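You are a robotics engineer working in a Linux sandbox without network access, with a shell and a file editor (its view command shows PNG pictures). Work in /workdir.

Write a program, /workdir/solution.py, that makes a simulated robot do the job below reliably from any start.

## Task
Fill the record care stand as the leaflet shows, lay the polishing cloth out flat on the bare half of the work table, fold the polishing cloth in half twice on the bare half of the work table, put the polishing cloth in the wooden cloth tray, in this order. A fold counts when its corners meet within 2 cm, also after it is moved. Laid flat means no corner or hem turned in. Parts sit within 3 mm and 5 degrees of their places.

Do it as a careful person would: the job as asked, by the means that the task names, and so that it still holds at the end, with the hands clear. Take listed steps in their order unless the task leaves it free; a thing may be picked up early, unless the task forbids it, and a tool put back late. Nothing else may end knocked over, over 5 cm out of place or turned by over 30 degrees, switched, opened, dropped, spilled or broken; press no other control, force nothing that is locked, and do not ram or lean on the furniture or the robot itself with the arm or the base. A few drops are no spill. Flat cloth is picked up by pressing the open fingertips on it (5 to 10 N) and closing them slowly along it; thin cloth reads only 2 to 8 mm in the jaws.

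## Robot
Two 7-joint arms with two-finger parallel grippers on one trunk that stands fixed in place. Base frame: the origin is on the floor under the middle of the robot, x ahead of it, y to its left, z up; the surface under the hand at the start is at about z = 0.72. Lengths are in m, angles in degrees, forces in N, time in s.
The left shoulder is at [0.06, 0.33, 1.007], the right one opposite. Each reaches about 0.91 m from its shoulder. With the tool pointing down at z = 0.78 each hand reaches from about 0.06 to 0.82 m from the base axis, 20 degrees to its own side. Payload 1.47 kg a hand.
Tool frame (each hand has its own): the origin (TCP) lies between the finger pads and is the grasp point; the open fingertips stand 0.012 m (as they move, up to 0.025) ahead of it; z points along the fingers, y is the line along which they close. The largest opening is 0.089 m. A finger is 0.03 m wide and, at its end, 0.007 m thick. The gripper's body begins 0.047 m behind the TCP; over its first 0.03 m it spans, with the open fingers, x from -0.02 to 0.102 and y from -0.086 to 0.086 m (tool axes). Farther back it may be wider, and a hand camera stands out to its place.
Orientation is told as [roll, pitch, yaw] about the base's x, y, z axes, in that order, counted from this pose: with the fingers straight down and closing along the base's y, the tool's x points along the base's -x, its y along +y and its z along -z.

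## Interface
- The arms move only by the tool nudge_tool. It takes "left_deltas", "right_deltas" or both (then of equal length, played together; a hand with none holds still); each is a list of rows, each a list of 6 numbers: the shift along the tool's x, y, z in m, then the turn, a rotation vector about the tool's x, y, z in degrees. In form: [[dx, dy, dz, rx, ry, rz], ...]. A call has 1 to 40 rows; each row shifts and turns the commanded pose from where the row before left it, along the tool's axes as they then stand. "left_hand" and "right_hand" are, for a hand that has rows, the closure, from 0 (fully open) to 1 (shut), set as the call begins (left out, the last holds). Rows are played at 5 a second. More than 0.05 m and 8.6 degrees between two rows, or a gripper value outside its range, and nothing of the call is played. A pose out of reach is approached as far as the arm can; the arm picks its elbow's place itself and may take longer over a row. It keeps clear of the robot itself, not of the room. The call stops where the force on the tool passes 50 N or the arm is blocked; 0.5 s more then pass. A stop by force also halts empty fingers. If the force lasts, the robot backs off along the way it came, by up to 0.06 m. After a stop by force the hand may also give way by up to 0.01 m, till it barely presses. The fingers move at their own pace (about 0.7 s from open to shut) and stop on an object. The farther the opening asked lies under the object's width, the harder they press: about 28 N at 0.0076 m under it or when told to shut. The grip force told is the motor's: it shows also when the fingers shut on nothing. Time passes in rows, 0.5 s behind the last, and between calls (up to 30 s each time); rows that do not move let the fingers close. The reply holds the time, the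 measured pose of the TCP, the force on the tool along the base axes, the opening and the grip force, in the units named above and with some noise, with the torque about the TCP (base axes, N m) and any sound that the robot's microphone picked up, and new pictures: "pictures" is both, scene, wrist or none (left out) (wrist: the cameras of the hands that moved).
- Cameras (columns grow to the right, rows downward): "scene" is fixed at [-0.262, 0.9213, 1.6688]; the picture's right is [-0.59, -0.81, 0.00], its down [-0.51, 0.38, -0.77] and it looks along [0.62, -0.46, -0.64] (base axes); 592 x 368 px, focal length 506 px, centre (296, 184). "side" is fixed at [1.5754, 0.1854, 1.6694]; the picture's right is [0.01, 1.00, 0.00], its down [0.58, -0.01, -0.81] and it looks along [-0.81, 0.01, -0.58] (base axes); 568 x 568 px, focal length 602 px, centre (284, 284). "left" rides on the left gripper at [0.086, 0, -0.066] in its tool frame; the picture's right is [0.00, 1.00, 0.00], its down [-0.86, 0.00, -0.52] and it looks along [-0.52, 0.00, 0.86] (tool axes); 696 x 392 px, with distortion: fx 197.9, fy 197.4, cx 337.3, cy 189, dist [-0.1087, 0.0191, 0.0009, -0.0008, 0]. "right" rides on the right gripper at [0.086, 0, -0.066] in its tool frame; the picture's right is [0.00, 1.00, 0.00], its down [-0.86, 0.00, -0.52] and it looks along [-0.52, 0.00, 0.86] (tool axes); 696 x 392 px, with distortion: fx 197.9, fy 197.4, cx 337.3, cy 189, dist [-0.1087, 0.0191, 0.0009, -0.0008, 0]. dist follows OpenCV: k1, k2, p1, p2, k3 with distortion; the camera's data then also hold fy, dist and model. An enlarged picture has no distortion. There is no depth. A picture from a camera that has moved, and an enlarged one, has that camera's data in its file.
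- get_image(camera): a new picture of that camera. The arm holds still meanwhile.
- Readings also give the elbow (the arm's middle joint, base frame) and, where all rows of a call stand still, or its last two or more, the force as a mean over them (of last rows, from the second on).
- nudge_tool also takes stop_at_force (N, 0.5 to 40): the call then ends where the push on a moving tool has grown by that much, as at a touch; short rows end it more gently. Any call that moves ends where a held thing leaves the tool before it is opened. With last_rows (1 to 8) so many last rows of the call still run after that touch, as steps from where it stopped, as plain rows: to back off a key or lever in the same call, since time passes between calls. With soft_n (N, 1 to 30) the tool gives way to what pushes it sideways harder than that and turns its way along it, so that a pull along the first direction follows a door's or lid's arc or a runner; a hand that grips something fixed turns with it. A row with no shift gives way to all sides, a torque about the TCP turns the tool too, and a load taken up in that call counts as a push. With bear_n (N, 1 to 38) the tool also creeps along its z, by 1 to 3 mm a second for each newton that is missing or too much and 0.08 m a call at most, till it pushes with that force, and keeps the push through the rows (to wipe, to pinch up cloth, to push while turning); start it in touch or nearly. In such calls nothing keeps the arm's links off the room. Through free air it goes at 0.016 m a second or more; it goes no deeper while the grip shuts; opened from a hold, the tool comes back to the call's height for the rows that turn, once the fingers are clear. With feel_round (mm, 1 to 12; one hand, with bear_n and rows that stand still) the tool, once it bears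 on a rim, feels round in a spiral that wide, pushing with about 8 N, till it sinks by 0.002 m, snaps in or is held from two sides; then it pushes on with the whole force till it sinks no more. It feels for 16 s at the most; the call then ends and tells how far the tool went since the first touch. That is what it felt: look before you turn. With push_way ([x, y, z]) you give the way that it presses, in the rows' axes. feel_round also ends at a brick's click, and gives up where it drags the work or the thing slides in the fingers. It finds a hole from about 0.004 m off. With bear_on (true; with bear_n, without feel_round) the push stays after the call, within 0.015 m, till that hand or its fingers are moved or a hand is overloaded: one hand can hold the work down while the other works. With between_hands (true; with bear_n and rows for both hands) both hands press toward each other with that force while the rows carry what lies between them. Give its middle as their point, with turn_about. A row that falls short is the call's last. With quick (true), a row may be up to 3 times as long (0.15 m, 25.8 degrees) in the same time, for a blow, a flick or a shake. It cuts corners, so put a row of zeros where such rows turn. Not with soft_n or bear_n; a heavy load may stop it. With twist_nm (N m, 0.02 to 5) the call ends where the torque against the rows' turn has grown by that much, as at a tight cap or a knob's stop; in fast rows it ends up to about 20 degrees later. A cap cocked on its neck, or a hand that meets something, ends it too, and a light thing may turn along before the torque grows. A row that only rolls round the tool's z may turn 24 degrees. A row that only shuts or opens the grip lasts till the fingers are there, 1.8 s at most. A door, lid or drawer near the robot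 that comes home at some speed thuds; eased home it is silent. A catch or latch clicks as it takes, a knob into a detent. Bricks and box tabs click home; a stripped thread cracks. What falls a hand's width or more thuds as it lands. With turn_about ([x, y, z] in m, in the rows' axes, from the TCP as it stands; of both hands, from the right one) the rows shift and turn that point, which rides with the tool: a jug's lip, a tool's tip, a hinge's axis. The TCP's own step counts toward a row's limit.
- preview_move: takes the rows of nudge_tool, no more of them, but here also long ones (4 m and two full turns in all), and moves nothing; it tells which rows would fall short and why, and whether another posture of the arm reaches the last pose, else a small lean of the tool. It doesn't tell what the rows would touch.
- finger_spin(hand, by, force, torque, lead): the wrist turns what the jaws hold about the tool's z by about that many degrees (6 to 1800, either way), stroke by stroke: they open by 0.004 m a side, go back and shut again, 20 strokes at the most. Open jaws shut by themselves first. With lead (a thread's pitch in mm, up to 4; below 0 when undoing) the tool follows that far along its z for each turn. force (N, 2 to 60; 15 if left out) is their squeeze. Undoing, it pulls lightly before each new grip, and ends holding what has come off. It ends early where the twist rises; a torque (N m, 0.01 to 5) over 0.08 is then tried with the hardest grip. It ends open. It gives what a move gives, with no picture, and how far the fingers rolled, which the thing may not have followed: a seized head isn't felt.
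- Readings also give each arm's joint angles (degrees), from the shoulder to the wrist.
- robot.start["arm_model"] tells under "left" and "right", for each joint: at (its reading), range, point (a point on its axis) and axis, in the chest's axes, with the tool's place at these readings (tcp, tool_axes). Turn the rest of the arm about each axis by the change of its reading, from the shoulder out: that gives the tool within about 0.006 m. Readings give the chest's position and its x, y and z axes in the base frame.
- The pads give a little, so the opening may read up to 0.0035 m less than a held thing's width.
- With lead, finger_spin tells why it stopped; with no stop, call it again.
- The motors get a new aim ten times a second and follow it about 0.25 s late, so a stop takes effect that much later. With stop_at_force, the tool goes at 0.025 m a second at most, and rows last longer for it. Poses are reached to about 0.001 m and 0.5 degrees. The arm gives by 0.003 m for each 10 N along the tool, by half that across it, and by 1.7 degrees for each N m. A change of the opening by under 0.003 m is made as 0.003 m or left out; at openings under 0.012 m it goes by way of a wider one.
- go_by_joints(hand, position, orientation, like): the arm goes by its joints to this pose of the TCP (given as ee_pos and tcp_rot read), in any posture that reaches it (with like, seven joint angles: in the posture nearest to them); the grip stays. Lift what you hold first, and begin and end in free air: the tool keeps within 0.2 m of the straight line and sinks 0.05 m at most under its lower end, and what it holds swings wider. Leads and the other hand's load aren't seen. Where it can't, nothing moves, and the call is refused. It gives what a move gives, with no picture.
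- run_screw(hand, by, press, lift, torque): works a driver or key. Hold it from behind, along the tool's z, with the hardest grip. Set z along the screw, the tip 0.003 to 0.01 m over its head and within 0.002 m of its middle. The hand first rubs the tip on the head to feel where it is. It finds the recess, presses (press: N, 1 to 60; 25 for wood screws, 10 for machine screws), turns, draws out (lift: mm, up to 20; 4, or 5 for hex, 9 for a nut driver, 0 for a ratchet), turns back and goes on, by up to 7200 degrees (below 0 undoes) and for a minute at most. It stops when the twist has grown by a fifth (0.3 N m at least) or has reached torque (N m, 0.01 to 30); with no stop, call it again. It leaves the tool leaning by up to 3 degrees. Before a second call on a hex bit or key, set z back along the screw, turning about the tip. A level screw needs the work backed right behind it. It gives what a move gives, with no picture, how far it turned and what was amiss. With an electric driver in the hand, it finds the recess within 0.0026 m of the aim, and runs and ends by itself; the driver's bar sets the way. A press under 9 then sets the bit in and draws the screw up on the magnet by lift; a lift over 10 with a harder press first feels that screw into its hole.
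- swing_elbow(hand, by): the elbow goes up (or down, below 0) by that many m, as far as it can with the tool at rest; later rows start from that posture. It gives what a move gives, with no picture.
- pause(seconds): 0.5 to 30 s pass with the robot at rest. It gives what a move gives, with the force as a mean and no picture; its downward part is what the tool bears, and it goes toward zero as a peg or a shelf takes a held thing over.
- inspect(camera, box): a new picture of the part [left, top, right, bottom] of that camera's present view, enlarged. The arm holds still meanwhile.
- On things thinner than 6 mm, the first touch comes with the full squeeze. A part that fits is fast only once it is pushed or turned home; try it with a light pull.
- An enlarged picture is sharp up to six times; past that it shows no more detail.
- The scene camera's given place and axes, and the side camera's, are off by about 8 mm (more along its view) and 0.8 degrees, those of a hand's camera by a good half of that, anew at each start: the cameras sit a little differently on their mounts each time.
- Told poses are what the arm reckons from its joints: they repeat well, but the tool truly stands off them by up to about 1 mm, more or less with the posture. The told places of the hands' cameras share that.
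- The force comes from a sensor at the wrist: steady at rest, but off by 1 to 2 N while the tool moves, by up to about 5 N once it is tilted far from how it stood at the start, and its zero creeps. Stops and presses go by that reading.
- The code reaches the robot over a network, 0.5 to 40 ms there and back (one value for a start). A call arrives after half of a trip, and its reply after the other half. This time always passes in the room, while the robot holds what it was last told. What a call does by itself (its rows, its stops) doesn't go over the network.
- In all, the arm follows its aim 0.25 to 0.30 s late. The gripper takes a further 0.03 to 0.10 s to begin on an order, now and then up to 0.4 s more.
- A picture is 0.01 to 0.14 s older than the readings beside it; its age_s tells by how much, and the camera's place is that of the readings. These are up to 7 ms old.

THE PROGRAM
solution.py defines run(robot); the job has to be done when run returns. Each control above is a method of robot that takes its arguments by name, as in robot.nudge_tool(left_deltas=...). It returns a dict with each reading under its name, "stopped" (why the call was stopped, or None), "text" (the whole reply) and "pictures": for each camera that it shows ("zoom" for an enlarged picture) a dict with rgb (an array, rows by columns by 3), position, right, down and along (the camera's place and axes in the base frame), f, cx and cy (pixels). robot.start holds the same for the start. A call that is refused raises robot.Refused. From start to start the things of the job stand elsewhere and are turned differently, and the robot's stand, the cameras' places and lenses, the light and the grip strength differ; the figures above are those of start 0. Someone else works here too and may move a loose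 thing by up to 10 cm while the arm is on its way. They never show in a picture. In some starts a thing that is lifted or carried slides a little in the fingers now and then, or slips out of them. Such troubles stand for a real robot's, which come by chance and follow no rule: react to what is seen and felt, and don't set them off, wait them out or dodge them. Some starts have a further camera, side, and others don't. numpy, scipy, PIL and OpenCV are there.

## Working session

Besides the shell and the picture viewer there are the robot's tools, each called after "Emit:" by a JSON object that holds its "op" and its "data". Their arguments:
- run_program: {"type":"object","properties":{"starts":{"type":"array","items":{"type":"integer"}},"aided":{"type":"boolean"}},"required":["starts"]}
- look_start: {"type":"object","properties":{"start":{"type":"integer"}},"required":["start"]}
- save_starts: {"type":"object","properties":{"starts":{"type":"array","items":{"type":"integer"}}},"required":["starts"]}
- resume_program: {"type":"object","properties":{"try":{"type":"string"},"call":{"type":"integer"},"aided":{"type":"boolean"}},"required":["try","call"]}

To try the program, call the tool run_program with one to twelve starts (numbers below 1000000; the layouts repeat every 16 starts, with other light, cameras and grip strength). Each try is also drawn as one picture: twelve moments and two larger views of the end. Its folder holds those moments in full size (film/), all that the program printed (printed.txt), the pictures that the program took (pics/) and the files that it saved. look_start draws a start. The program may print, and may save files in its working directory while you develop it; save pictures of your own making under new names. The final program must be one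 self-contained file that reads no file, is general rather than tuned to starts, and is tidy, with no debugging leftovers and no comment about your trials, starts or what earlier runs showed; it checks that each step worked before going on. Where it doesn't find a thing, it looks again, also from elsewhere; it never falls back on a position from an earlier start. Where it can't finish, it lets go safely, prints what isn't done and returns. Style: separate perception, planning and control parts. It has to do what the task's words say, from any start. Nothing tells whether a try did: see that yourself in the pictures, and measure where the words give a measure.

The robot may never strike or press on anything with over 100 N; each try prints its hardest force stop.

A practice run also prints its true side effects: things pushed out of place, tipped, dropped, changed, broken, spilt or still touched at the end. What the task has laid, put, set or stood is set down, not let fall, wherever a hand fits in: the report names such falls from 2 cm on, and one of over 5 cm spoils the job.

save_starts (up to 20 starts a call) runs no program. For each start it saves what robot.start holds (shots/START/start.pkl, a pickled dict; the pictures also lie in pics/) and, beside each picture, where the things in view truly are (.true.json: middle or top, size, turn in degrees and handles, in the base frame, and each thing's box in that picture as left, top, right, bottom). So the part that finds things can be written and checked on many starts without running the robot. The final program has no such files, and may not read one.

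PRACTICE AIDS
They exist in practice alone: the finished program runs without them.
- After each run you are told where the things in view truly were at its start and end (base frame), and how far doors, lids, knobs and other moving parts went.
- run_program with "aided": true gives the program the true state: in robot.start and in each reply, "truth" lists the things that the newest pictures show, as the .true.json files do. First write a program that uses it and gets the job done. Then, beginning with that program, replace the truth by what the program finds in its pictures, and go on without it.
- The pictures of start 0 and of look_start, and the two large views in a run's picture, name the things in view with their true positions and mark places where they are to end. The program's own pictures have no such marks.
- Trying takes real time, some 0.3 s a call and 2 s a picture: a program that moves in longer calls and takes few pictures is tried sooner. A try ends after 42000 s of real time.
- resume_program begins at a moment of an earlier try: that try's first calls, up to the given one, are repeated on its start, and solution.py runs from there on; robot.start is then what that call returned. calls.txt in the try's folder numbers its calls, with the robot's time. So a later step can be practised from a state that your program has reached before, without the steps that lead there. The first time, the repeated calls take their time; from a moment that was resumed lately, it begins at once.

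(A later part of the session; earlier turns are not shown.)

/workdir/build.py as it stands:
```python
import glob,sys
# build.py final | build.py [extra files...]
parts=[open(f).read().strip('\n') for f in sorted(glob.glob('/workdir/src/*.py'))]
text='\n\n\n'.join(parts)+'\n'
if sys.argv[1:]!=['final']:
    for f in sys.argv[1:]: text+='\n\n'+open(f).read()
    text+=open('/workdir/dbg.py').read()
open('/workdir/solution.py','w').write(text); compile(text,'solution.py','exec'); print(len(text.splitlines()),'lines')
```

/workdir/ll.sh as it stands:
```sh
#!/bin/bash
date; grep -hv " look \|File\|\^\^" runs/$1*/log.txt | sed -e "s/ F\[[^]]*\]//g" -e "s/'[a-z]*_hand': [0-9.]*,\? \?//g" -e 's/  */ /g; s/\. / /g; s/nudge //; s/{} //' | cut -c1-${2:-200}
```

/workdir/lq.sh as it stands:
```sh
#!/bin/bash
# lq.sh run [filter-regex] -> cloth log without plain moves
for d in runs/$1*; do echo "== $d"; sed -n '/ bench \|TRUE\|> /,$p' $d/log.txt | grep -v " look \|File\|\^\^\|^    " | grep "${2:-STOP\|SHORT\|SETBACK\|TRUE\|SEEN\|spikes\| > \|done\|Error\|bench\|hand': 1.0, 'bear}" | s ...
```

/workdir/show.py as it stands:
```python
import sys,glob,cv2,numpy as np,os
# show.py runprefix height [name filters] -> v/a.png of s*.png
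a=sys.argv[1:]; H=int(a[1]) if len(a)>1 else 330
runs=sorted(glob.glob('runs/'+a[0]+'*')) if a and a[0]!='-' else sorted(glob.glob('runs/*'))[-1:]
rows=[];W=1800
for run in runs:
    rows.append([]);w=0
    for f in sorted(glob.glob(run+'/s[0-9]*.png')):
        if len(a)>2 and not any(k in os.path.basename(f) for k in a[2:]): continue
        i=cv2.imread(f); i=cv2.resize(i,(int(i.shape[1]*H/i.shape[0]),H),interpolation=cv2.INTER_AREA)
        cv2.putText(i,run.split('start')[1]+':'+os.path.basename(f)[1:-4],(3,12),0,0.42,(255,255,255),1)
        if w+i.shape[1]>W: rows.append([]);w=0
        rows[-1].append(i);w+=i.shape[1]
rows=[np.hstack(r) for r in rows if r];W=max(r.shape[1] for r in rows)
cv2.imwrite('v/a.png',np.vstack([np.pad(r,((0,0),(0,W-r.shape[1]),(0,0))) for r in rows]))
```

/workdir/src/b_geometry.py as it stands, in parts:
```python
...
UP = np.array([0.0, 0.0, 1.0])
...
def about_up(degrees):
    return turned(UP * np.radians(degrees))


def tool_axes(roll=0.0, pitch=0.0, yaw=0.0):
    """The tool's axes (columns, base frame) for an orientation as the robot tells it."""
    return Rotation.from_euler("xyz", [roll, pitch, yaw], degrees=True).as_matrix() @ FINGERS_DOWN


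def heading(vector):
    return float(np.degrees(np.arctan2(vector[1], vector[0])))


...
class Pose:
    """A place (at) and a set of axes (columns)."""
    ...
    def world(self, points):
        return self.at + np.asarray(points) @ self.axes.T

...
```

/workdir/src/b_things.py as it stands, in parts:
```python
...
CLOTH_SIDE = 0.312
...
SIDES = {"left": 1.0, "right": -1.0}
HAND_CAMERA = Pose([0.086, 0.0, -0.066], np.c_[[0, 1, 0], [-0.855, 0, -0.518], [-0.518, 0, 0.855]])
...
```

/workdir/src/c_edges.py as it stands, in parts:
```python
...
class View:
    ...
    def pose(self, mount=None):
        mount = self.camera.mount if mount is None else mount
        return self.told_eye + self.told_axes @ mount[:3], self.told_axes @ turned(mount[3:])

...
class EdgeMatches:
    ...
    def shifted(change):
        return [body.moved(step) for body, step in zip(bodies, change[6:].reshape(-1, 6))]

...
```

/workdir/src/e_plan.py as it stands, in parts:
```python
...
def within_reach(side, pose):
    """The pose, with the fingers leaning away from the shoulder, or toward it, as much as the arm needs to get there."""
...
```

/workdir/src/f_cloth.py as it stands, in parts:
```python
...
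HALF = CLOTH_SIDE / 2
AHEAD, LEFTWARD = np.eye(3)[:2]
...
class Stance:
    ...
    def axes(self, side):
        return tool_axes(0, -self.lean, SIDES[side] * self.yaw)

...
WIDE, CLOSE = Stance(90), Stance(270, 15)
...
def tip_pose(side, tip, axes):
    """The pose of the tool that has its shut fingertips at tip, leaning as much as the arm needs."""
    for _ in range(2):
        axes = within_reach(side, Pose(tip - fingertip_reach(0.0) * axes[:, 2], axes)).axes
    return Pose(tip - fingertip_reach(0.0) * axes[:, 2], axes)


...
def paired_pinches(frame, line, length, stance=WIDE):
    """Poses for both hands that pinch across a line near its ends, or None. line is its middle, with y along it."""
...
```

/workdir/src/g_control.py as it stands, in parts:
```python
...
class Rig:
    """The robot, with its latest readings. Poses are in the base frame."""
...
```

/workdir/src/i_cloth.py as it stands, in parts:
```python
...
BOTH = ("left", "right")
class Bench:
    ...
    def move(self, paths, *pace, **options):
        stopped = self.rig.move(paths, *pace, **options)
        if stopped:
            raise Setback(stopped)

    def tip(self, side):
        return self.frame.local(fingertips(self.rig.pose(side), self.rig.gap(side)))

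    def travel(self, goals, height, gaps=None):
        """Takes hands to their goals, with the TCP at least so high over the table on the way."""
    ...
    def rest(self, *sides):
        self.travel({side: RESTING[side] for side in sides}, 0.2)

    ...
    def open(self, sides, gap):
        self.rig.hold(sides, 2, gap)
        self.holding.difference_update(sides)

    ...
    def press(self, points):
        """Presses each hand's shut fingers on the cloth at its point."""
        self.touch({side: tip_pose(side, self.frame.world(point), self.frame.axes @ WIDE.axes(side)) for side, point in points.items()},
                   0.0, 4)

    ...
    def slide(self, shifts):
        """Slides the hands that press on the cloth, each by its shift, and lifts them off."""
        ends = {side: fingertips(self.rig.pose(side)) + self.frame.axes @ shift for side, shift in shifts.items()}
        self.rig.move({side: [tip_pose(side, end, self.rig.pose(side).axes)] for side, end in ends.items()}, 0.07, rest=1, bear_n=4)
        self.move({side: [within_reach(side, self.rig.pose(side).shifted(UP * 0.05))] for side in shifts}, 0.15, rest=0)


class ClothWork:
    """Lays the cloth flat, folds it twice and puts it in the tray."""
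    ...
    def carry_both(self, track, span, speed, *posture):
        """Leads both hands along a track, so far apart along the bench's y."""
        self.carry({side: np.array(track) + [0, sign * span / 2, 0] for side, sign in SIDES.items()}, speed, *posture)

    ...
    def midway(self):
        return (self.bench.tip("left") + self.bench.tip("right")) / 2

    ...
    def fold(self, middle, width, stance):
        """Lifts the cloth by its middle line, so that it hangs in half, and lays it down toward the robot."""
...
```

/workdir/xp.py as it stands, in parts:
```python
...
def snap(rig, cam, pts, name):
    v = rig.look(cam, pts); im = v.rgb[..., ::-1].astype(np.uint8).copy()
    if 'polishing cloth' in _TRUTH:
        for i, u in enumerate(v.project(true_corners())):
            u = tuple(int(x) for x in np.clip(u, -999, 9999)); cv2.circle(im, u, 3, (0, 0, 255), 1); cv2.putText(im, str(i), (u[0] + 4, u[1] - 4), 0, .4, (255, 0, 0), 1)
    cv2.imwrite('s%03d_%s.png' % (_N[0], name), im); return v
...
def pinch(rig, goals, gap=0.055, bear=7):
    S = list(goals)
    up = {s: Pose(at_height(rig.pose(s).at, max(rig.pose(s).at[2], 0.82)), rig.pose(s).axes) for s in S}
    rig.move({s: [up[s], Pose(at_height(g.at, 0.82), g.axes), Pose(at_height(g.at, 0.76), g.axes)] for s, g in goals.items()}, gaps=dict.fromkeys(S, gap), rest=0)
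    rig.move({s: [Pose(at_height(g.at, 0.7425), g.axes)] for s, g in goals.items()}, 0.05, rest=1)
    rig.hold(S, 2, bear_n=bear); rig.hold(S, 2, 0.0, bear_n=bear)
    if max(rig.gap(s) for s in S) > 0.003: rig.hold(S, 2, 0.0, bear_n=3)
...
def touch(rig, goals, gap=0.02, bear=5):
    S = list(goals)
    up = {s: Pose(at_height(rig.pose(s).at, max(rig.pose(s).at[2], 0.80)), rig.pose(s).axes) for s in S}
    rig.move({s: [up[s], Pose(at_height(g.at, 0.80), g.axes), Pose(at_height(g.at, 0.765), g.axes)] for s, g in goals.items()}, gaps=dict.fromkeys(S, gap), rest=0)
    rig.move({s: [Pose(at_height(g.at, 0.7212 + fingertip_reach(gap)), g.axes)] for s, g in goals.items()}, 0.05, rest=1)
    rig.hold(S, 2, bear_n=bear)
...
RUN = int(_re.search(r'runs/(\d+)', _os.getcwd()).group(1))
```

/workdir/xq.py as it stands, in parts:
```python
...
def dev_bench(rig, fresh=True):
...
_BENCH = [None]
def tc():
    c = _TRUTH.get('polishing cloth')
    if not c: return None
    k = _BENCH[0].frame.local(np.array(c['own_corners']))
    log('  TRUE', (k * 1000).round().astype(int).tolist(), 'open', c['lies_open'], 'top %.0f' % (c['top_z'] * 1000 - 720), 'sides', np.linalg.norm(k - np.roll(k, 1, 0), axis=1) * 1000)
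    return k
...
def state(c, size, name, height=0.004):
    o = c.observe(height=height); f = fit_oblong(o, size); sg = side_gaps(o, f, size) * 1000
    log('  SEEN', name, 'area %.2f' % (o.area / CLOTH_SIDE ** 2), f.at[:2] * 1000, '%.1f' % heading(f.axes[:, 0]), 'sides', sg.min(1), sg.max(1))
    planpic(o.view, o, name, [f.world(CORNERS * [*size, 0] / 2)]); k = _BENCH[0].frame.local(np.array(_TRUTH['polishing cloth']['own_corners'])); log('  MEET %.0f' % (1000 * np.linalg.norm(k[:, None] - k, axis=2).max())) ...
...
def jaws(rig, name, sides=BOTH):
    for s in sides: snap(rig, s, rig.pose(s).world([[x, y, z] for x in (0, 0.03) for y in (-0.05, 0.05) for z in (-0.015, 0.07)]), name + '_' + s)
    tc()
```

```bash
cd /workdir && cat > e1.py <<'EOF'

def zoomat(rig, cam, p, half, name):
    b = _BENCH[0]; snap(rig, cam, b.frame.world(np.array(p) + half * np.array([[x, y, z] for x in (-1, 1) for y in (-1, 1) for z in (0, .5)])), name)
def run(robot):
    global CREASE_OPENING
    rig = Rig(robot); b = dev_bench(rig, False)
    c = ClothWork(rig, b)
    CREASE_OPENING = 0.082
    if RUN == 40:
        f = state(c, (CLOTH_SIDE, HALF), 'turned')
        zoomat(rig, 'scene', f.world([-0.12, -0.06, 0]), 0.06, 'sc'); zoomat(rig, 'side', f.world([-0.12, -0.06, 0]), 0.06, 'sd')
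        eye = b.frame.world(f.world([-0.26, -0.07, 0.075])); ax = tool_axes(0, -35, heading(b.frame.axes[:, 0]) + 20)
        b.travel({'left': Pose(eye - ax @ HAND_CAMERA.at + UP * 0.02, ax)}, 0.16)
        zoomat(rig, 'left', f.world([-0.12, -0.07, 0]), 0.04, 'profile')
        b.travel({'left': within_reach('left', rig.pose('left').shifted(UP * 0.1))}, 0.1)
        c.fold(f, HALF, CLOSE); state(c, (HALF, HALF), 'fold2')
    else:
        sq = Pose([0.182, -0.001, 0])
        pinches = paired_pinches(b.frame, sq, CLOTH_SIDE, WIDE)
        b.pinch(pinches, CREASE_OPENING); jaws(rig, 'pinched')
        span = c.span() - 0.001
        c.carry_both([c.midway() + UP * 0.06, c.midway() + UP * 0.155, [0.29, 0, 0.155]], span, 0.12, WIDE)
        zoomat(rig, 'scene', b.tip('left') - UP * 0.05, 0.08, 'hang')
        c.carry_both([[0.28, 0, 0.13], [0.23, 0, 0.105], [0.14, 0, 0.02], [0.115, 0, 0.008], [0.095, 0, 0.008]], span, 0.1, WIDE, [10, 20, 35, 40, 40], -AHEAD)
        zoomat(rig, 'scene', b.tip('left'), 0.06, 'laid'); jaws(rig, 'laid')
        b.open(BOTH, 0.018); zoomat(rig, 'scene', b.tip('left'), 0.06, 'open')
        p = b.tip('left')
        c.carry_both([[0.06, 0, 0.009]], span, 0.1, WIDE, [40], -AHEAD); zoomat(rig, 'scene', p, 0.06, 'swept')
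        c.carry_both([[0.06, 0, 0.06]], span, 0.1, WIDE, [10], -AHEAD); zoomat(rig, 'scene', p, 0.06, 'up')
        state(c, (HALF, CLOTH_SIDE), 'fold1')
EOF
python build.py xp.py xq.py e1.py
```

```text
2000 lines
```

Emit:
{"op": "resume_program", "data": {"try": "032_start8", "call": 90, "aided": true}}

```text
start 8: the program ran to its end; ended at 252 s after 23 calls; force stops 0; side effects: none; picture: runs/040_start8/film.png
truly, at the start (base frame, m): record wash bottle middle [0.53, 0.565, 0.8], turned -90.0 degrees; stylus fluid vial middle [0.45, 0.385, 0.78], turned -90.0 degrees; record weight middle [0.525, 0.48, 0.766], turned -90.0 degrees; single adaptor middle [0.448, 0.446, 0.754], turned -90.0 degrees; velvet record brush middle [0.447, 0.546, 0.763], turned -86.0 degrees; bubble level middle [0.52, 0.395, 0.757], turned -90.0 degrees; polishing cloth middle [0.554, 0.185, 0.742], its own corners [[0.574, 0.163, 0.721], [0.636, 0.118, 0.725], [0.55, 0.224, 0.721], [0.448, 0.206, 0.721]], 21% lying open; bare half of the work table top [0.65, 0.41, 0.72], turned -90.0 degrees; tray top [0.509, -0.18, 0.725], turned -92.0 degrees; wooden cloth tray middle [0.509, -0.18, 0.731], turned -92.0 degrees; cream care board middle [0.565, 0.48, 0.734], turned -90.0 degrees
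truly, at the end (base frame, m): record wash bottle middle [0.53, 0.565, 0.8], turned -90.0 degrees; stylus fluid vial middle [0.45, 0.385, 0.78], turned -90.0 degrees; record weight middle [0.525, 0.48, 0.766], turned -90.0 degrees; single adaptor middle [0.448, 0.446, 0.754], turned -90.0 degrees; velvet record brush middle [0.447, 0.546, 0.763], turned -86.0 degrees; bubble level middle [0.52, 0.395, 0.757], turned -90.0 degrees; polishing cloth middle [0.513, 0.153, 0.728], its own corners [[0.593, 0.222, 0.721], [0.594, 0.212, 0.721], [0.546, 0.22, 0.721], [0.584, 0.227, 0.722]], 25% lying open; bare half of the work table top [0.65, 0.41, 0.72], turned -90.0 degrees; tray top [0.509, -0.18, 0.725], turned -92.0 degrees; wooden cloth tray middle [0.509, -0.18, 0.731], turned -92.0 degrees
truly, parts that move: badge die slide slides from 0 (shut) to 100 (open) mm: 0 at the start, 0 to 0 on the way, 0 at the end; badge press plunger slides from 0 (shut) to 31 (open) mm: -0 at the start, -0 to -0 on the way, -0 at the end
```

Emit:
{"op": "resume_program", "data": {"try": "030_start8", "call": 68, "aided": true}}

```text
start 8: the program ran to its end; ended at 182 s after 21 calls; force stops 0; side effects: none; picture: runs/041_start8/film.png
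truly, at the start (base frame, m): record wash bottle middle [0.53, 0.565, 0.8], turned -90.0 degrees; stylus fluid vial middle [0.45, 0.385, 0.78], turned -90.0 degrees; record weight middle [0.525, 0.48, 0.766], turned -90.0 degrees; single adaptor middle [0.448, 0.446, 0.754], turned -90.0 degrees; velvet record brush middle [0.447, 0.546, 0.763], turned -86.0 degrees; bubble level middle [0.52, 0.395, 0.757], turned -90.0 degrees; polishing cloth middle [0.554, 0.185, 0.742], its own corners [[0.574, 0.163, 0.721], [0.636, 0.118, 0.725], [0.55, 0.224, 0.721], [0.448, 0.206, 0.721]], 21% lying open; bare half of the work table top [0.65, 0.41, 0.72], turned -90.0 degrees; tray top [0.509, -0.18, 0.725], turned -92.0 degrees; wooden cloth tray middle [0.509, -0.18, 0.731], turned -92.0 degrees; cream care board middle [0.565, 0.48, 0.734], turned -90.0 degrees
truly, at the end (base frame, m): record wash bottle middle [0.53, 0.565, 0.8], turned -90.0 degrees; stylus fluid vial middle [0.45, 0.385, 0.78], turned -90.0 degrees; record weight middle [0.525, 0.48, 0.766], turned -90.0 degrees; single adaptor middle [0.448, 0.446, 0.754], turned -90.0 degrees; velvet record brush middle [0.447, 0.546, 0.763], turned -86.0 degrees; bubble level middle [0.52, 0.395, 0.757], turned -90.0 degrees; polishing cloth middle [0.521, 0.146, 0.722], its own corners [[0.587, -0.009, 0.721], [0.589, 0.306, 0.722], [0.609, 0.29, 0.722], [0.589, -0.009, 0.721]], 50% lying open; bare half of the work table top [0.65, 0.41, 0.72], turned -90.0 degrees; tray top [0.509, -0.18, 0.725], turned -92.0 degrees; wooden cloth tray middle [0.509, -0.18, 0.731], turned -92.0 degrees
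truly, parts that move: badge press plunger slides from 0 (shut) to 31 (open) mm: -0 at the start, -0 to -0 on the way, -0 at the end; badge die slide slides from 0 (shut) to 100 (open) mm: 0 at the start, 0 to 0 on the way, 0 at the end
```

```bash
cd /workdir && ./lq.sh 04[01] "STOP\|SHORT\|SETBACK\|TRUE\|SEEN\|MEET\|done\|Error\|hand': 1.0, 'bear"; python show.py 04[01] 300
```

```text
== runs/040_start8
199.0 TRUE [[334, 61, 1], [20, 79, 2], [27, 84, 1], [331, 65, 1]] open 0.48 top 24 sides [ 5 314.6 8.7 304.7]
199.0 MEET 315
221.3 #12 nudge 2 {'bear_n': 7} l [549.4 200.9 749.2] [ 0.1 -15.3 -94.6] gap 4.1 g8 r [540.3 95.2 748.8] [ -0.4 -15.2 85.3] gap 2.8 g7 
221.3 TRUE [[305, 58, 1], [55, 71, 1], [60, 78, 1], [301, 61, 1]] open 0.36 top 40 sides [ 5 250.4 8.6 241.7]
221.3 MEET 250 reach [[126.5, 126.2, 122.9, 122.8]), [168.7, 164.4, 166 , 167.4])]
225.2 TRUE [[281, 69, 23], [272, 69, 23], [269, 70, 32], [298, 70, 36]] open 0.09 top 183 sides [21.4 9 9.5 29.3]
225.2 MEET 29 reach [[130.7, 131.4, 123.3, 118.4]), [171 , 171.7, 166.4, 162.6])]
229.7 TRUE [[223, 76, 1], [224, 66, 1], [176, 74, 1], [213, 81, 2]] open 0.23 top 40 sides [11.2 10 48.7 37.7]
229.7 MEET 49 reach [[130.6, 129.8, 85 , 122.1]), [175.6, 169.6, 143.7, 172.1])]
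251.6 SEEN fold2 area 0.26 [143.2 3.5] -1.6 sides [-4.8 -1.4 -4 -0.6] [-1.5 2.6 -1.1 1.6]
251.6 TRUE [[223, 76, 1], [224, 66, 1], [176, 74, 1], [214, 81, 2]] open 0.25 top 23 sides [10.3 10 48.7 38.7]
251.6 MEET 49
251.6 done real 465
== runs/041_start8
159.6 TRUE [[65, -153, 3], [66, 161, 1], [314, 155, 1], [306, -152, 1]] open 0.79 top 32 sides [241 314 248.1 307.1]
167.5 TRUE [[217, -155, 1], [218, 160, 2], [238, 144, 2], [218, -155, 1]] open 0.49 top 32 sides [ 1 315 25.6 299.7]
181.8 SEEN fold1 area 0.51 [151 -2] -3.9 sides [-3.9 -3.6 -2.6 -9.3] [1.6 5.6 3.4 1 ]
181.8 TRUE [[217, -155, 1], [218, 160, 2], [238, 144, 2], [219, -155, 1]] open 0.5 top 16 sides [ 2 315 25.6 299.7]
181.8 MEET 315
181.8 done real 637
```

View /workdir/v/a.png

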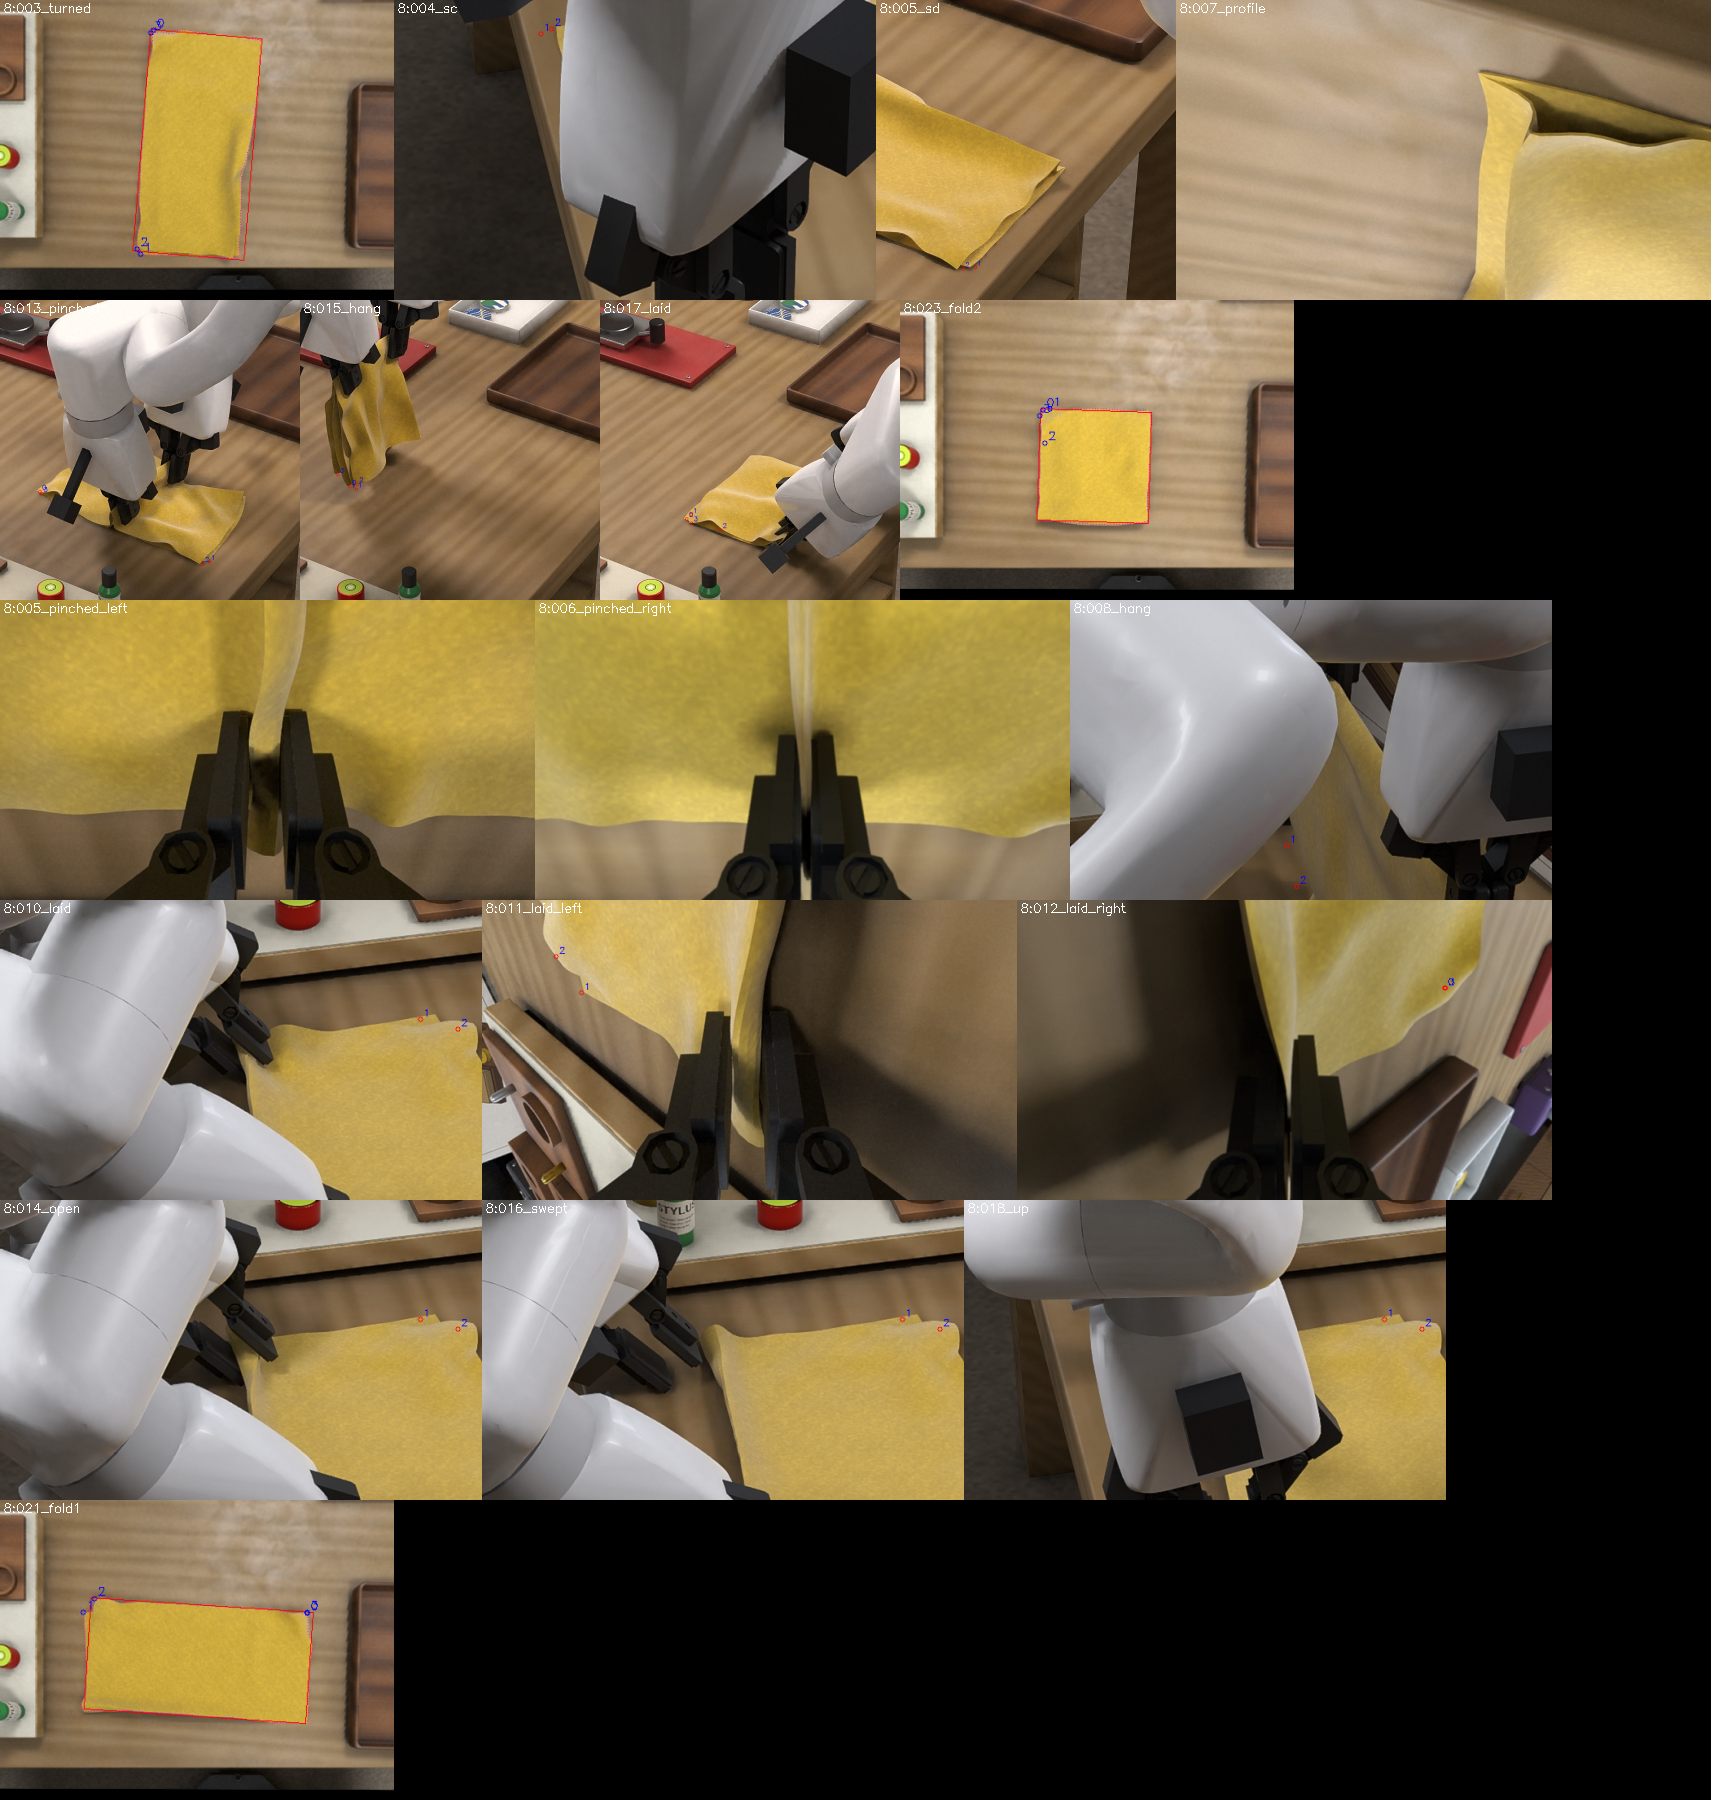

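```bash
cd /workdir && ./ll.sh 041 170 | head -12; cat >> xq.py <<'EOF'
def zoomat(rig, cam, p, half, name):
    b = _BENCH[0]; snap(rig, cam, b.frame.world(np.array(p) + half * np.array([[x, y, z] for x in (-1, 1) for y in (-1, 1) for z in (0, .5)])), name)
def closeup(rig, side, p, yaw, name, half=0.035, back=0.12, h=0.12):
    b = _BENCH[0]; eye = b.frame.world(np.array(p) - back * about_up(yaw)[:, 0] + UP * h); ax = tool_axes(0, -25, heading(b.frame.axes[:, 0]) + yaw)
    b.travel({side: within_reach(side, Pose(eye - ax @ HAND_CAMERA.at, ax))}, 0.06, {side: 0.0}); zoomat(rig, side, p, half, name)
EOF
cat > e1.py <<'EOF'

def run(robot):
    rig = Rig(robot); b = dev_bench(rig, False)
    c = ClothWork(rig, b)
    k3, k1 = [0.32, -0.14, 0], [0.04, 0.135, 0]
    closeup(rig, 'left', k1, 45, 'k1')
    closeup(rig, 'right', k3, -20, 'k3')
    for p in ([0.322, -0.14, 0],):
        b.touch({'right': tip_pose('right', b.frame.world(p), tool_axes(0, 0, -20))}, 0.0, 12)
        zoomat(rig, 'right', p, 0.035, 'pressed')
        closeup(rig, 'right', k3, -20, 'k3b')
    b.touch({'right': tip_pose('right', b.frame.world([0.2, -0.1, 0]), tool_axes(0, 0, -90))}, 0.0, 8)
    b.touch({'left': tip_pose('left', b.frame.world([0.09, 0.13, 0]), tool_axes(0, 0, 90))}, 0.0, 2)
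    b.rig.move({'left': [rig.pose('left').shifted(np.array([-0.07, 0.015, 0]))]}, 0.05, rest=1, bear_n=2)
    zoomat(rig, 'left', k1, 0.035, 'wiped')
    closeup(rig, 'left', k1, 45, 'k1b')
    b.rest('right'); state(c, (CLOTH_SIDE,) * 2, 'flat')
EOF
python build.py xp.py xq.py e1.py
```

```text
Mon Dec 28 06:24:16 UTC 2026
150.6 #1 21 l [551.4 275.8 768.7] [ 0.3 0.1 90 ] gap 81.6 g0 r [550.6 15.6 769.5] [ 0.1 0.1 -90.1] gap 82.0 g0 
152.3 #2 6 l [552.4 273.4 737.5] [ 0 -0.1 89.7] gap 81.6 g0 r [551.7 17.4 738.4] [ 0.1 0.1 -90 ] gap 82.0 g0 
153.9 #3 2 {'bear_n': 7} l [553.1 273.4 735.4] [ 0 -0.1 89.8] gap 82.5 g1 r [553 18 735.9] [ 0.2 0.1 -90 ] gap 82.5 g1 
159.6 #4 2 {'bear_n': 7} l [554.7 273.1 745.7] [-0.5 0 89.8] gap 10.4 g27 r [553.1 19.2 745.9] [ 0.3 -0.1 -89.9] gap 2.8 g2 
159.6 TRUE [[65, -153, 3], [66, 161, 1], [314, 155, 1], [306, -152, 1]] open 0.79 top 32 sides [241 314 248.1 307.1]
163.3 #7 15 l [659.5 271.9 894.3] [ 0.3 -0.2 89.8] gap 9.7 g25 r [659.1 17.3 893 ] [ -0.2 0.1 -90.4] gap 2.0 g28 
167.5 #9 18 l [450.2 273.3 747.1] [-39.7 0.1 89.6] gap 9.7 g25 r [449.5 19 747.6] [ 39.8 -0.4 -90.3] gap 2.0 g28 
167.5 TRUE [[217, -155, 1], [218, 160, 2], [238, 144, 2], [218, -155, 1]] open 0.49 top 32 sides [ 1 315 25.6 299.7]
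168.9 #13 2 l [450 273.3 746.7] [-39.7 0.1 89.6] gap 17.6 g0 r [449.3 19.2 747.8] [ 39.8 -0.3 -90.3] gap 18.1 g0 
170.7 #15 6 l [414.2 273.7 747.5] [-40.2 0.1 90.1] gap 17.6 g0 r [413.9 20.4 747.6] [ 40 0.1 -89.9] gap 18.1 g0 
174.2 #17 9 l [426.9 272.7 804 ] [-10.2 -0.1 89.8] gap 17.6 g0 r [425.4 20.7 803.8] [ 9.8 0.1 -90.3] gap 18.1 g0 
1992 lines
```

Emit:
{"op": "resume_program", "data": {"try": "030_start8", "call": 68, "aided": true}}

```text
start 8: the program ran to its end; ended at 185 s after 25 calls; force stops 0; side effects: none; picture: runs/042_start8/film.png
truly, at the start (base frame, m): record wash bottle middle [0.53, 0.565, 0.8], turned -90.0 degrees; stylus fluid vial middle [0.45, 0.385, 0.78], turned -90.0 degrees; record weight middle [0.525, 0.48, 0.766], turned -90.0 degrees; single adaptor middle [0.448, 0.446, 0.754], turned -90.0 degrees; velvet record brush middle [0.447, 0.546, 0.763], turned -86.0 degrees; bubble level middle [0.52, 0.395, 0.757], turned -90.0 degrees; polishing cloth middle [0.554, 0.185, 0.742], its own corners [[0.574, 0.163, 0.721], [0.636, 0.118, 0.725], [0.55, 0.224, 0.721], [0.448, 0.206, 0.721]], 21% lying open; bare half of the work table top [0.65, 0.41, 0.72], turned -90.0 degrees; tray top [0.509, -0.18, 0.725], turned -92.0 degrees; wooden cloth tray middle [0.509, -0.18, 0.731], turned -92.0 degrees; cream care board middle [0.565, 0.48, 0.734], turned -90.0 degrees
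truly, at the end (base frame, m): record wash bottle middle [0.53, 0.565, 0.8], turned -90.0 degrees; stylus fluid vial middle [0.45, 0.385, 0.78], turned -90.0 degrees; record weight middle [0.525, 0.48, 0.766], turned -90.0 degrees; single adaptor middle [0.448, 0.446, 0.754], turned -90.0 degrees; velvet record brush middle [0.447, 0.546, 0.763], turned -86.0 degrees; bubble level middle [0.52, 0.395, 0.757], turned -90.0 degrees; polishing cloth middle [0.53, 0.147, 0.722], its own corners [[0.402, -0.005, 0.723], [0.37, 0.277, 0.721], [0.646, 0.318, 0.721], [0.708, 0.018, 0.721]], 90% lying open; bare half of the work table top [0.65, 0.41, 0.72], turned -90.0 degrees; tray top [0.509, -0.18, 0.725], turned -92.0 degrees; wooden cloth tray middle [0.509, -0.18, 0.731], turned -92.0 degrees
truly, parts that move: badge die slide slides from 0 (shut) to 100 (open) mm: 0 at the start, 0 to 0 on the way, 0 at the end; badge press plunger slides from 0 (shut) to 31 (open) mm: -0 at the start, -0 to -0 on the way, -0 at the end
```

```bash
cd /workdir && ./lq.sh 042 "STOP\|SHORT\|SETBACK\|TRUE\|SEEN\|done\|Error\|bear"; python show.py 042 330
```

```text
== runs/042_start8
185.4 TRUE [[32, -152, 3], [-1, 130, 1], [275, 172, 1], [338, -128, 1]] open 0.9 top 15 sides [306.9 283.8 279 306.3]
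185.4 done real 240
```

View /workdir/v/a.png

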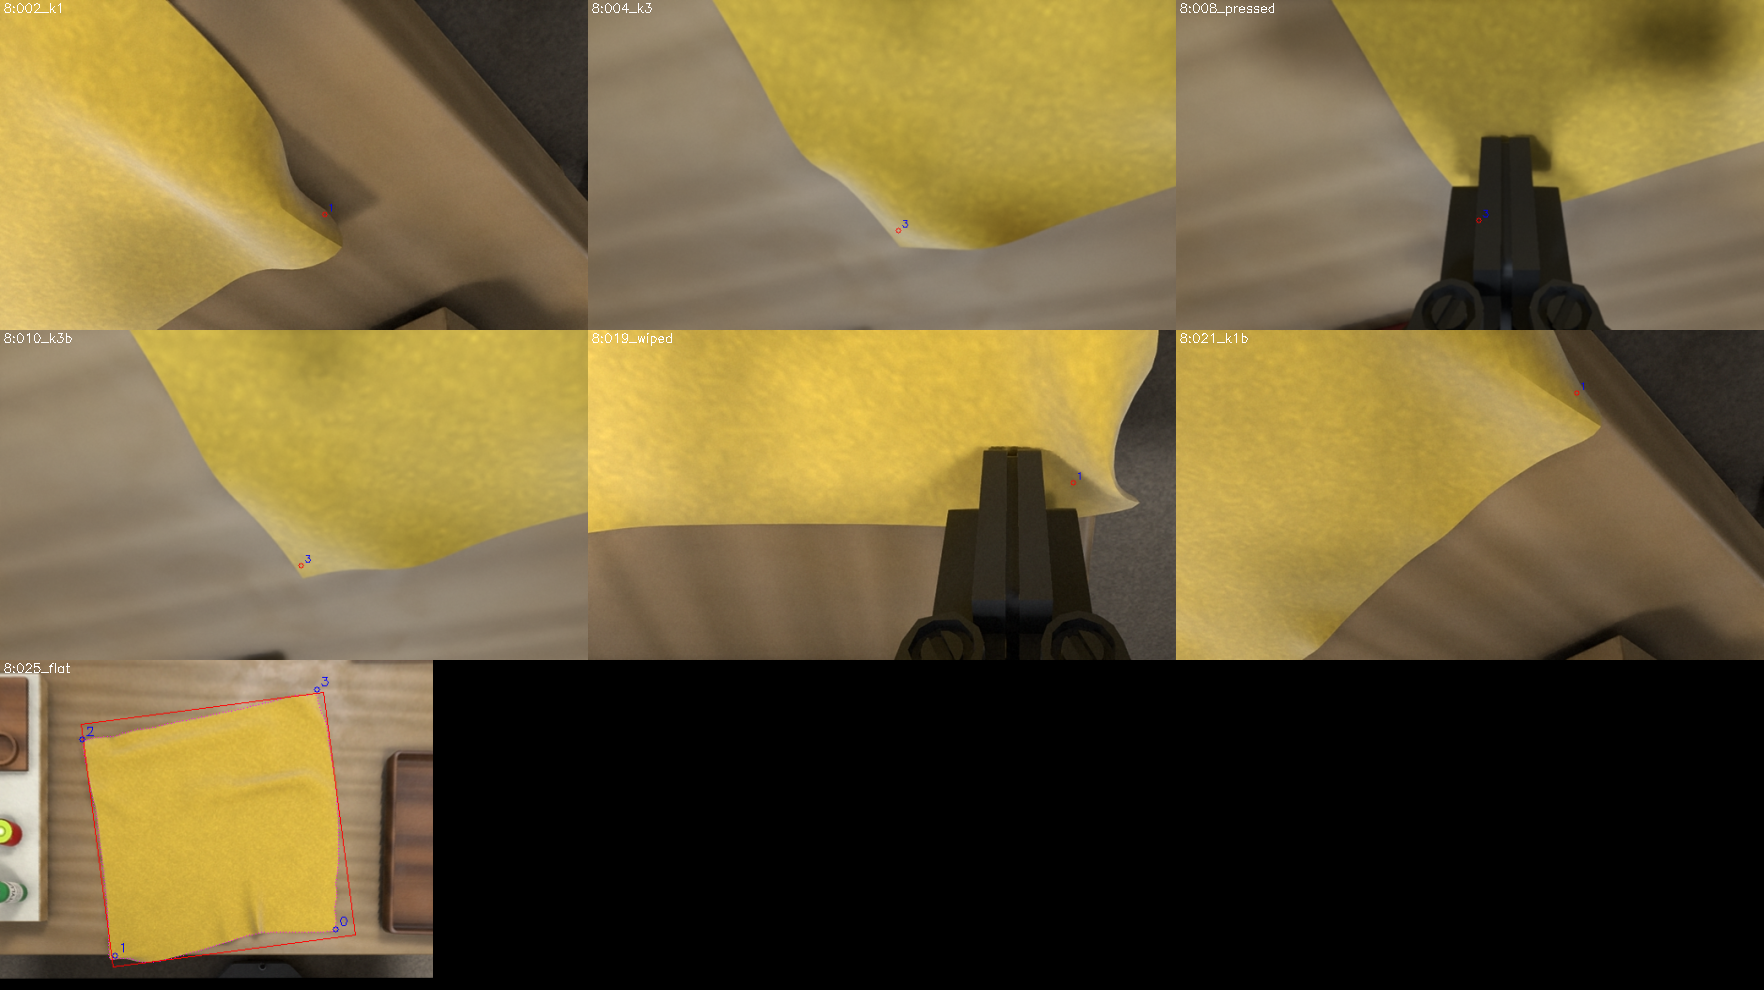

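```bash
cd /workdir
cat > e1.py <<'EOF'

def run(robot):
    rig = Rig(robot); b = dev_bench(rig, False)
    c = ClothWork(rig, b)
    b.press({s: [0.024 + 0.075, k * 0.128, 0] for s, k in SIDES.items()})
    now = {s: rig.pose(s) for s in BOTH}
    rig.move({s: [now[s].shifted(b.frame.axes @ [-0.083, 0, 0])] for s in BOTH}, 0.07, rest=1, bear_n=4)
    zoomat(rig, 'scene', [0, 0.12, -0.04], 0.07, 'over'); zoomat(rig, 'side', [0, 0.12, -0.04], 0.07, 'over'); tc()
    b.slide(dict.fromkeys(BOTH, AHEAD * 0.083))
    b.touch({s: tip_pose(s, b.frame.world([0.318, k * 0.138, 0]), b.frame.axes @ WIDE.axes(s)) for s, k in SIDES.items()}, 0.0, 8)
    state(c, (CLOTH_SIDE,) * 2, 'flat', 0.0015)
EOF
python build.py xp.py xq.py e1.py
```

```text
1986 lines
```

Emit:
{"op": "resume_program", "data": {"try": "030_start8", "call": 68, "aided": true}}

```text
start 8: the program ran to its end; ended at 173 s after 14 calls; force stops 0; side effects: none; picture: runs/043_start8/film.png
truly, at the start (base frame, m): record wash bottle middle [0.53, 0.565, 0.8], turned -90.0 degrees; stylus fluid vial middle [0.45, 0.385, 0.78], turned -90.0 degrees; record weight middle [0.525, 0.48, 0.766], turned -90.0 degrees; single adaptor middle [0.448, 0.446, 0.754], turned -90.0 degrees; velvet record brush middle [0.447, 0.546, 0.763], turned -86.0 degrees; bubble level middle [0.52, 0.395, 0.757], turned -90.0 degrees; polishing cloth middle [0.554, 0.185, 0.742], its own corners [[0.574, 0.163, 0.721], [0.636, 0.118, 0.725], [0.55, 0.224, 0.721], [0.448, 0.206, 0.721]], 21% lying open; bare half of the work table top [0.65, 0.41, 0.72], turned -90.0 degrees; tray top [0.509, -0.18, 0.725], turned -92.0 degrees; wooden cloth tray middle [0.509, -0.18, 0.731], turned -92.0 degrees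; cream care board middle [0.565, 0.48, 0.734], turned -90.0 degrees
truly, at the end (base frame, m): record wash bottle middle [0.53, 0.565, 0.8], turned -90.0 degrees; stylus fluid vial middle [0.45, 0.385, 0.78], turned -90.0 degrees; record weight middle [0.525, 0.48, 0.766], turned -90.0 degrees; single adaptor middle [0.448, 0.446, 0.754], turned -90.0 degrees; velvet record brush middle [0.447, 0.546, 0.763], turned -86.0 degrees; bubble level middle [0.52, 0.395, 0.757], turned -90.0 degrees; polishing cloth middle [0.515, 0.149, 0.723], its own corners [[0.398, -0.008, 0.724], [0.395, 0.306, 0.721], [0.641, 0.304, 0.721], [0.652, 0.005, 0.721]], 79% lying open; bare half of the work table top [0.65, 0.41, 0.72], turned -90.0 degrees; tray top [0.509, -0.18, 0.725], turned -92.0 degrees; wooden cloth tray middle [0.509, -0.18, 0.731], turned -92.0 degrees
truly, parts that move: badge die slide slides from 0 (shut) to 100 (open) mm: 0 at the start, 0 to 0 on the way, 0 at the end; badge press plunger slides from 0 (shut) to 31 (open) mm: -0 at the start, -0 to -0 on the way, -0 at the end
```

```bash
cd /workdir && ./lq.sh 043 "STOP\|SHORT\|SETBACK\|TRUE\|SEEN\|done\|Error\|bear"; ./ll.sh 043 150 | tail -22; python show.py 043 400
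```

```text
== runs/043_start8
155.4 TRUE [[-15, -155, -44], [-7, 157, -39], [257, 154, 1], [258, -150, 1]] open 0.85 top 13 sides [276.7 312.2 267 304 ]
157.9 #7 nudge 9 {'bear_n': 4} l [469.7 274.7 745.2] [ 0.1 -0.1 90.1] gap 0.0 g20 r [468.8 19.3 745.5] [ -0.1 -0.2 -90.2] gap 0.0 g20 
164.5 #11 nudge 2 {'bear_n': 8} l [688.9 284.2 743.7] [ 0 0 89.6] gap 0.0 g20 r [687.2 7.8 744.3] [ 0.9 0.6 -90.2] gap 0.0 g20 
173.2 SEEN flat area 0.82 [177.3 2.1] 1.0 sides [-3.3 -7.1 54.8 -5.1] [ 3.1 39.4 63.7 41.7]
173.2 TRUE [[28, -155, 4], [24, 159, 1], [270, 158, 1], [282, -141, 1]] open 0.79 top 27 sides [254.4 314 246 299.2]
173.2 done real 114
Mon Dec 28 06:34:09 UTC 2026
150.4 #1 20 l [468.8 277 778.6] [ 0.2 0.1 89.6] gap 0.0 g19 r [467.7 17 778.9] [ 0 0.2 -89.8] gap 0.0 g20 
152.1 #2 6 l [469.7 274.3 747.2] [ 0.2 0 90.1] gap 0.0 g20 r [468.8 18.3 746.9] [ -0.1 -0.3 -90.3] gap 0.0 g20 
153.1 #3 2 {'bear_n': 4} l [469.5 274.3 745.3] [ 0.2 0 90.1] gap 0.0 g20 r [469.1 18.3 745.4] [ 0 -0.3 -90.3] gap 0.0 g20 
155.4 #4 9 {'bear_n': 4} l [386.9 274.9 745.4] [-0.1 0 90.1] gap 0.0 g20 r [387.5 19.3 745.3] [ 0.1 -0.2 -90.3] gap 0.0 g20 
155.4 TRUE [[-15, -155, -44], [-7, 157, -39], [257, 154, 1], [258, -150, 1]] open 0.85 top 13 sides [276.7 312.2 267 304 ]
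157.9 #7 9 {'bear_n': 4} l [469.7 274.7 745.2] [ 0.1 -0.1 90.1] gap 0.0 g20 r [468.8 19.3 745.5] [ -0.1 -0.2 -90.2] gap 0.0 g20 
159.2 #8 4 l [469.3 274.8 794.2] [ 0 0 90.2] gap 0.0 g20 r [469 17.7 793.9] [ 0 -0.2 -90.3] gap 0.0 g20 
161.8 #9 10 l [688.8 283.2 779.6] [ 0.1 0 90.1] gap 0.0 g21 r [687.6 8.1 778.7] [ 0.8 0.6 -90.2] gap 0.0 g20 
163.5 #10 6 l [688.6 284.3 746.8] [ 0.1 0 89.6] gap 0.0 g20 r [686.7 7.9 746.8] [ 0.8 0.6 -90.2] gap 0.0 g20 
164.5 #11 2 {'bear_n': 8} l [688.9 284.2 743.7] [ 0 0 89.6] gap 0.0 g20 r [687.2 7.8 744.3] [ 0.9 0.6 -90.2] gap 0.0 g20 
168.8 #12 19 r [ 359.2 -358.6 1047.5] [ 0 -0.1 -50.1] gap 0.0 g20 
173.2 #13 19 l [ 528 146 1075.] [ 0.2 -3.5 -0.2] gap 0.0 g20 
173.2 SEEN flat area 0.82 [177.3 2.1] 1.0 sides [-3.3 -7.1 54.8 -5.1] [ 3.1 39.4 63.7 41.7]
173.2 TRUE [[28, -155, 4], [24, 159, 1], [270, 158, 1], [282, -141, 1]] open 0.79 top 27 sides [254.4 314 246 299.2]
173.2 MEET 396
173.2 done real 114
```

View /workdir/v/a.png

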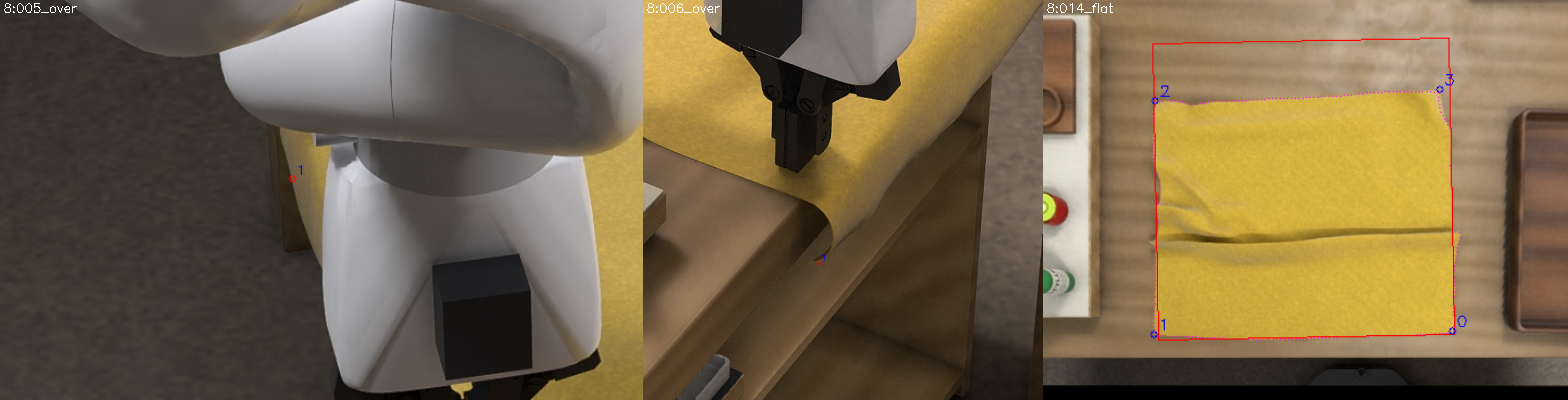

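```bash
cd /workdir
cat > e1.py <<'EOF'

def run(robot):
    rig = Rig(robot); b = dev_bench(rig, False)
    c = ClothWork(rig, b)
    b.move({s: [rig.pose(s).shifted(UP * 0.04)] for s in BOTH}, 0.15, rest=0)
    b.press({s: [0.19, k * 0.128, 0] for s, k in SIDES.items()})
    b.slide(dict.fromkeys(BOTH, AHEAD * 0.075))
    b.touch({s: tip_pose(s, b.frame.world([0.31, k * 0.138, 0]), b.frame.axes @ WIDE.axes(s)) for s, k in SIDES.items()}, 0.0, 8)
    state(c, (CLOTH_SIDE,) * 2, 'flat', 0.0015)
EOF
python build.py xp.py xq.py e1.py; cat runs/043_start8/calls.txt | tail -16 | head -8
```

```text
1984 lines
67 145.8 s nudge_tool
68 145.8 s inspect
69 150.4 s nudge_tool
70 152.1 s nudge_tool
71 153.1 s nudge_tool
72 155.4 s nudge_tool
73 155.4 s inspect
74 155.5 s inspect
```

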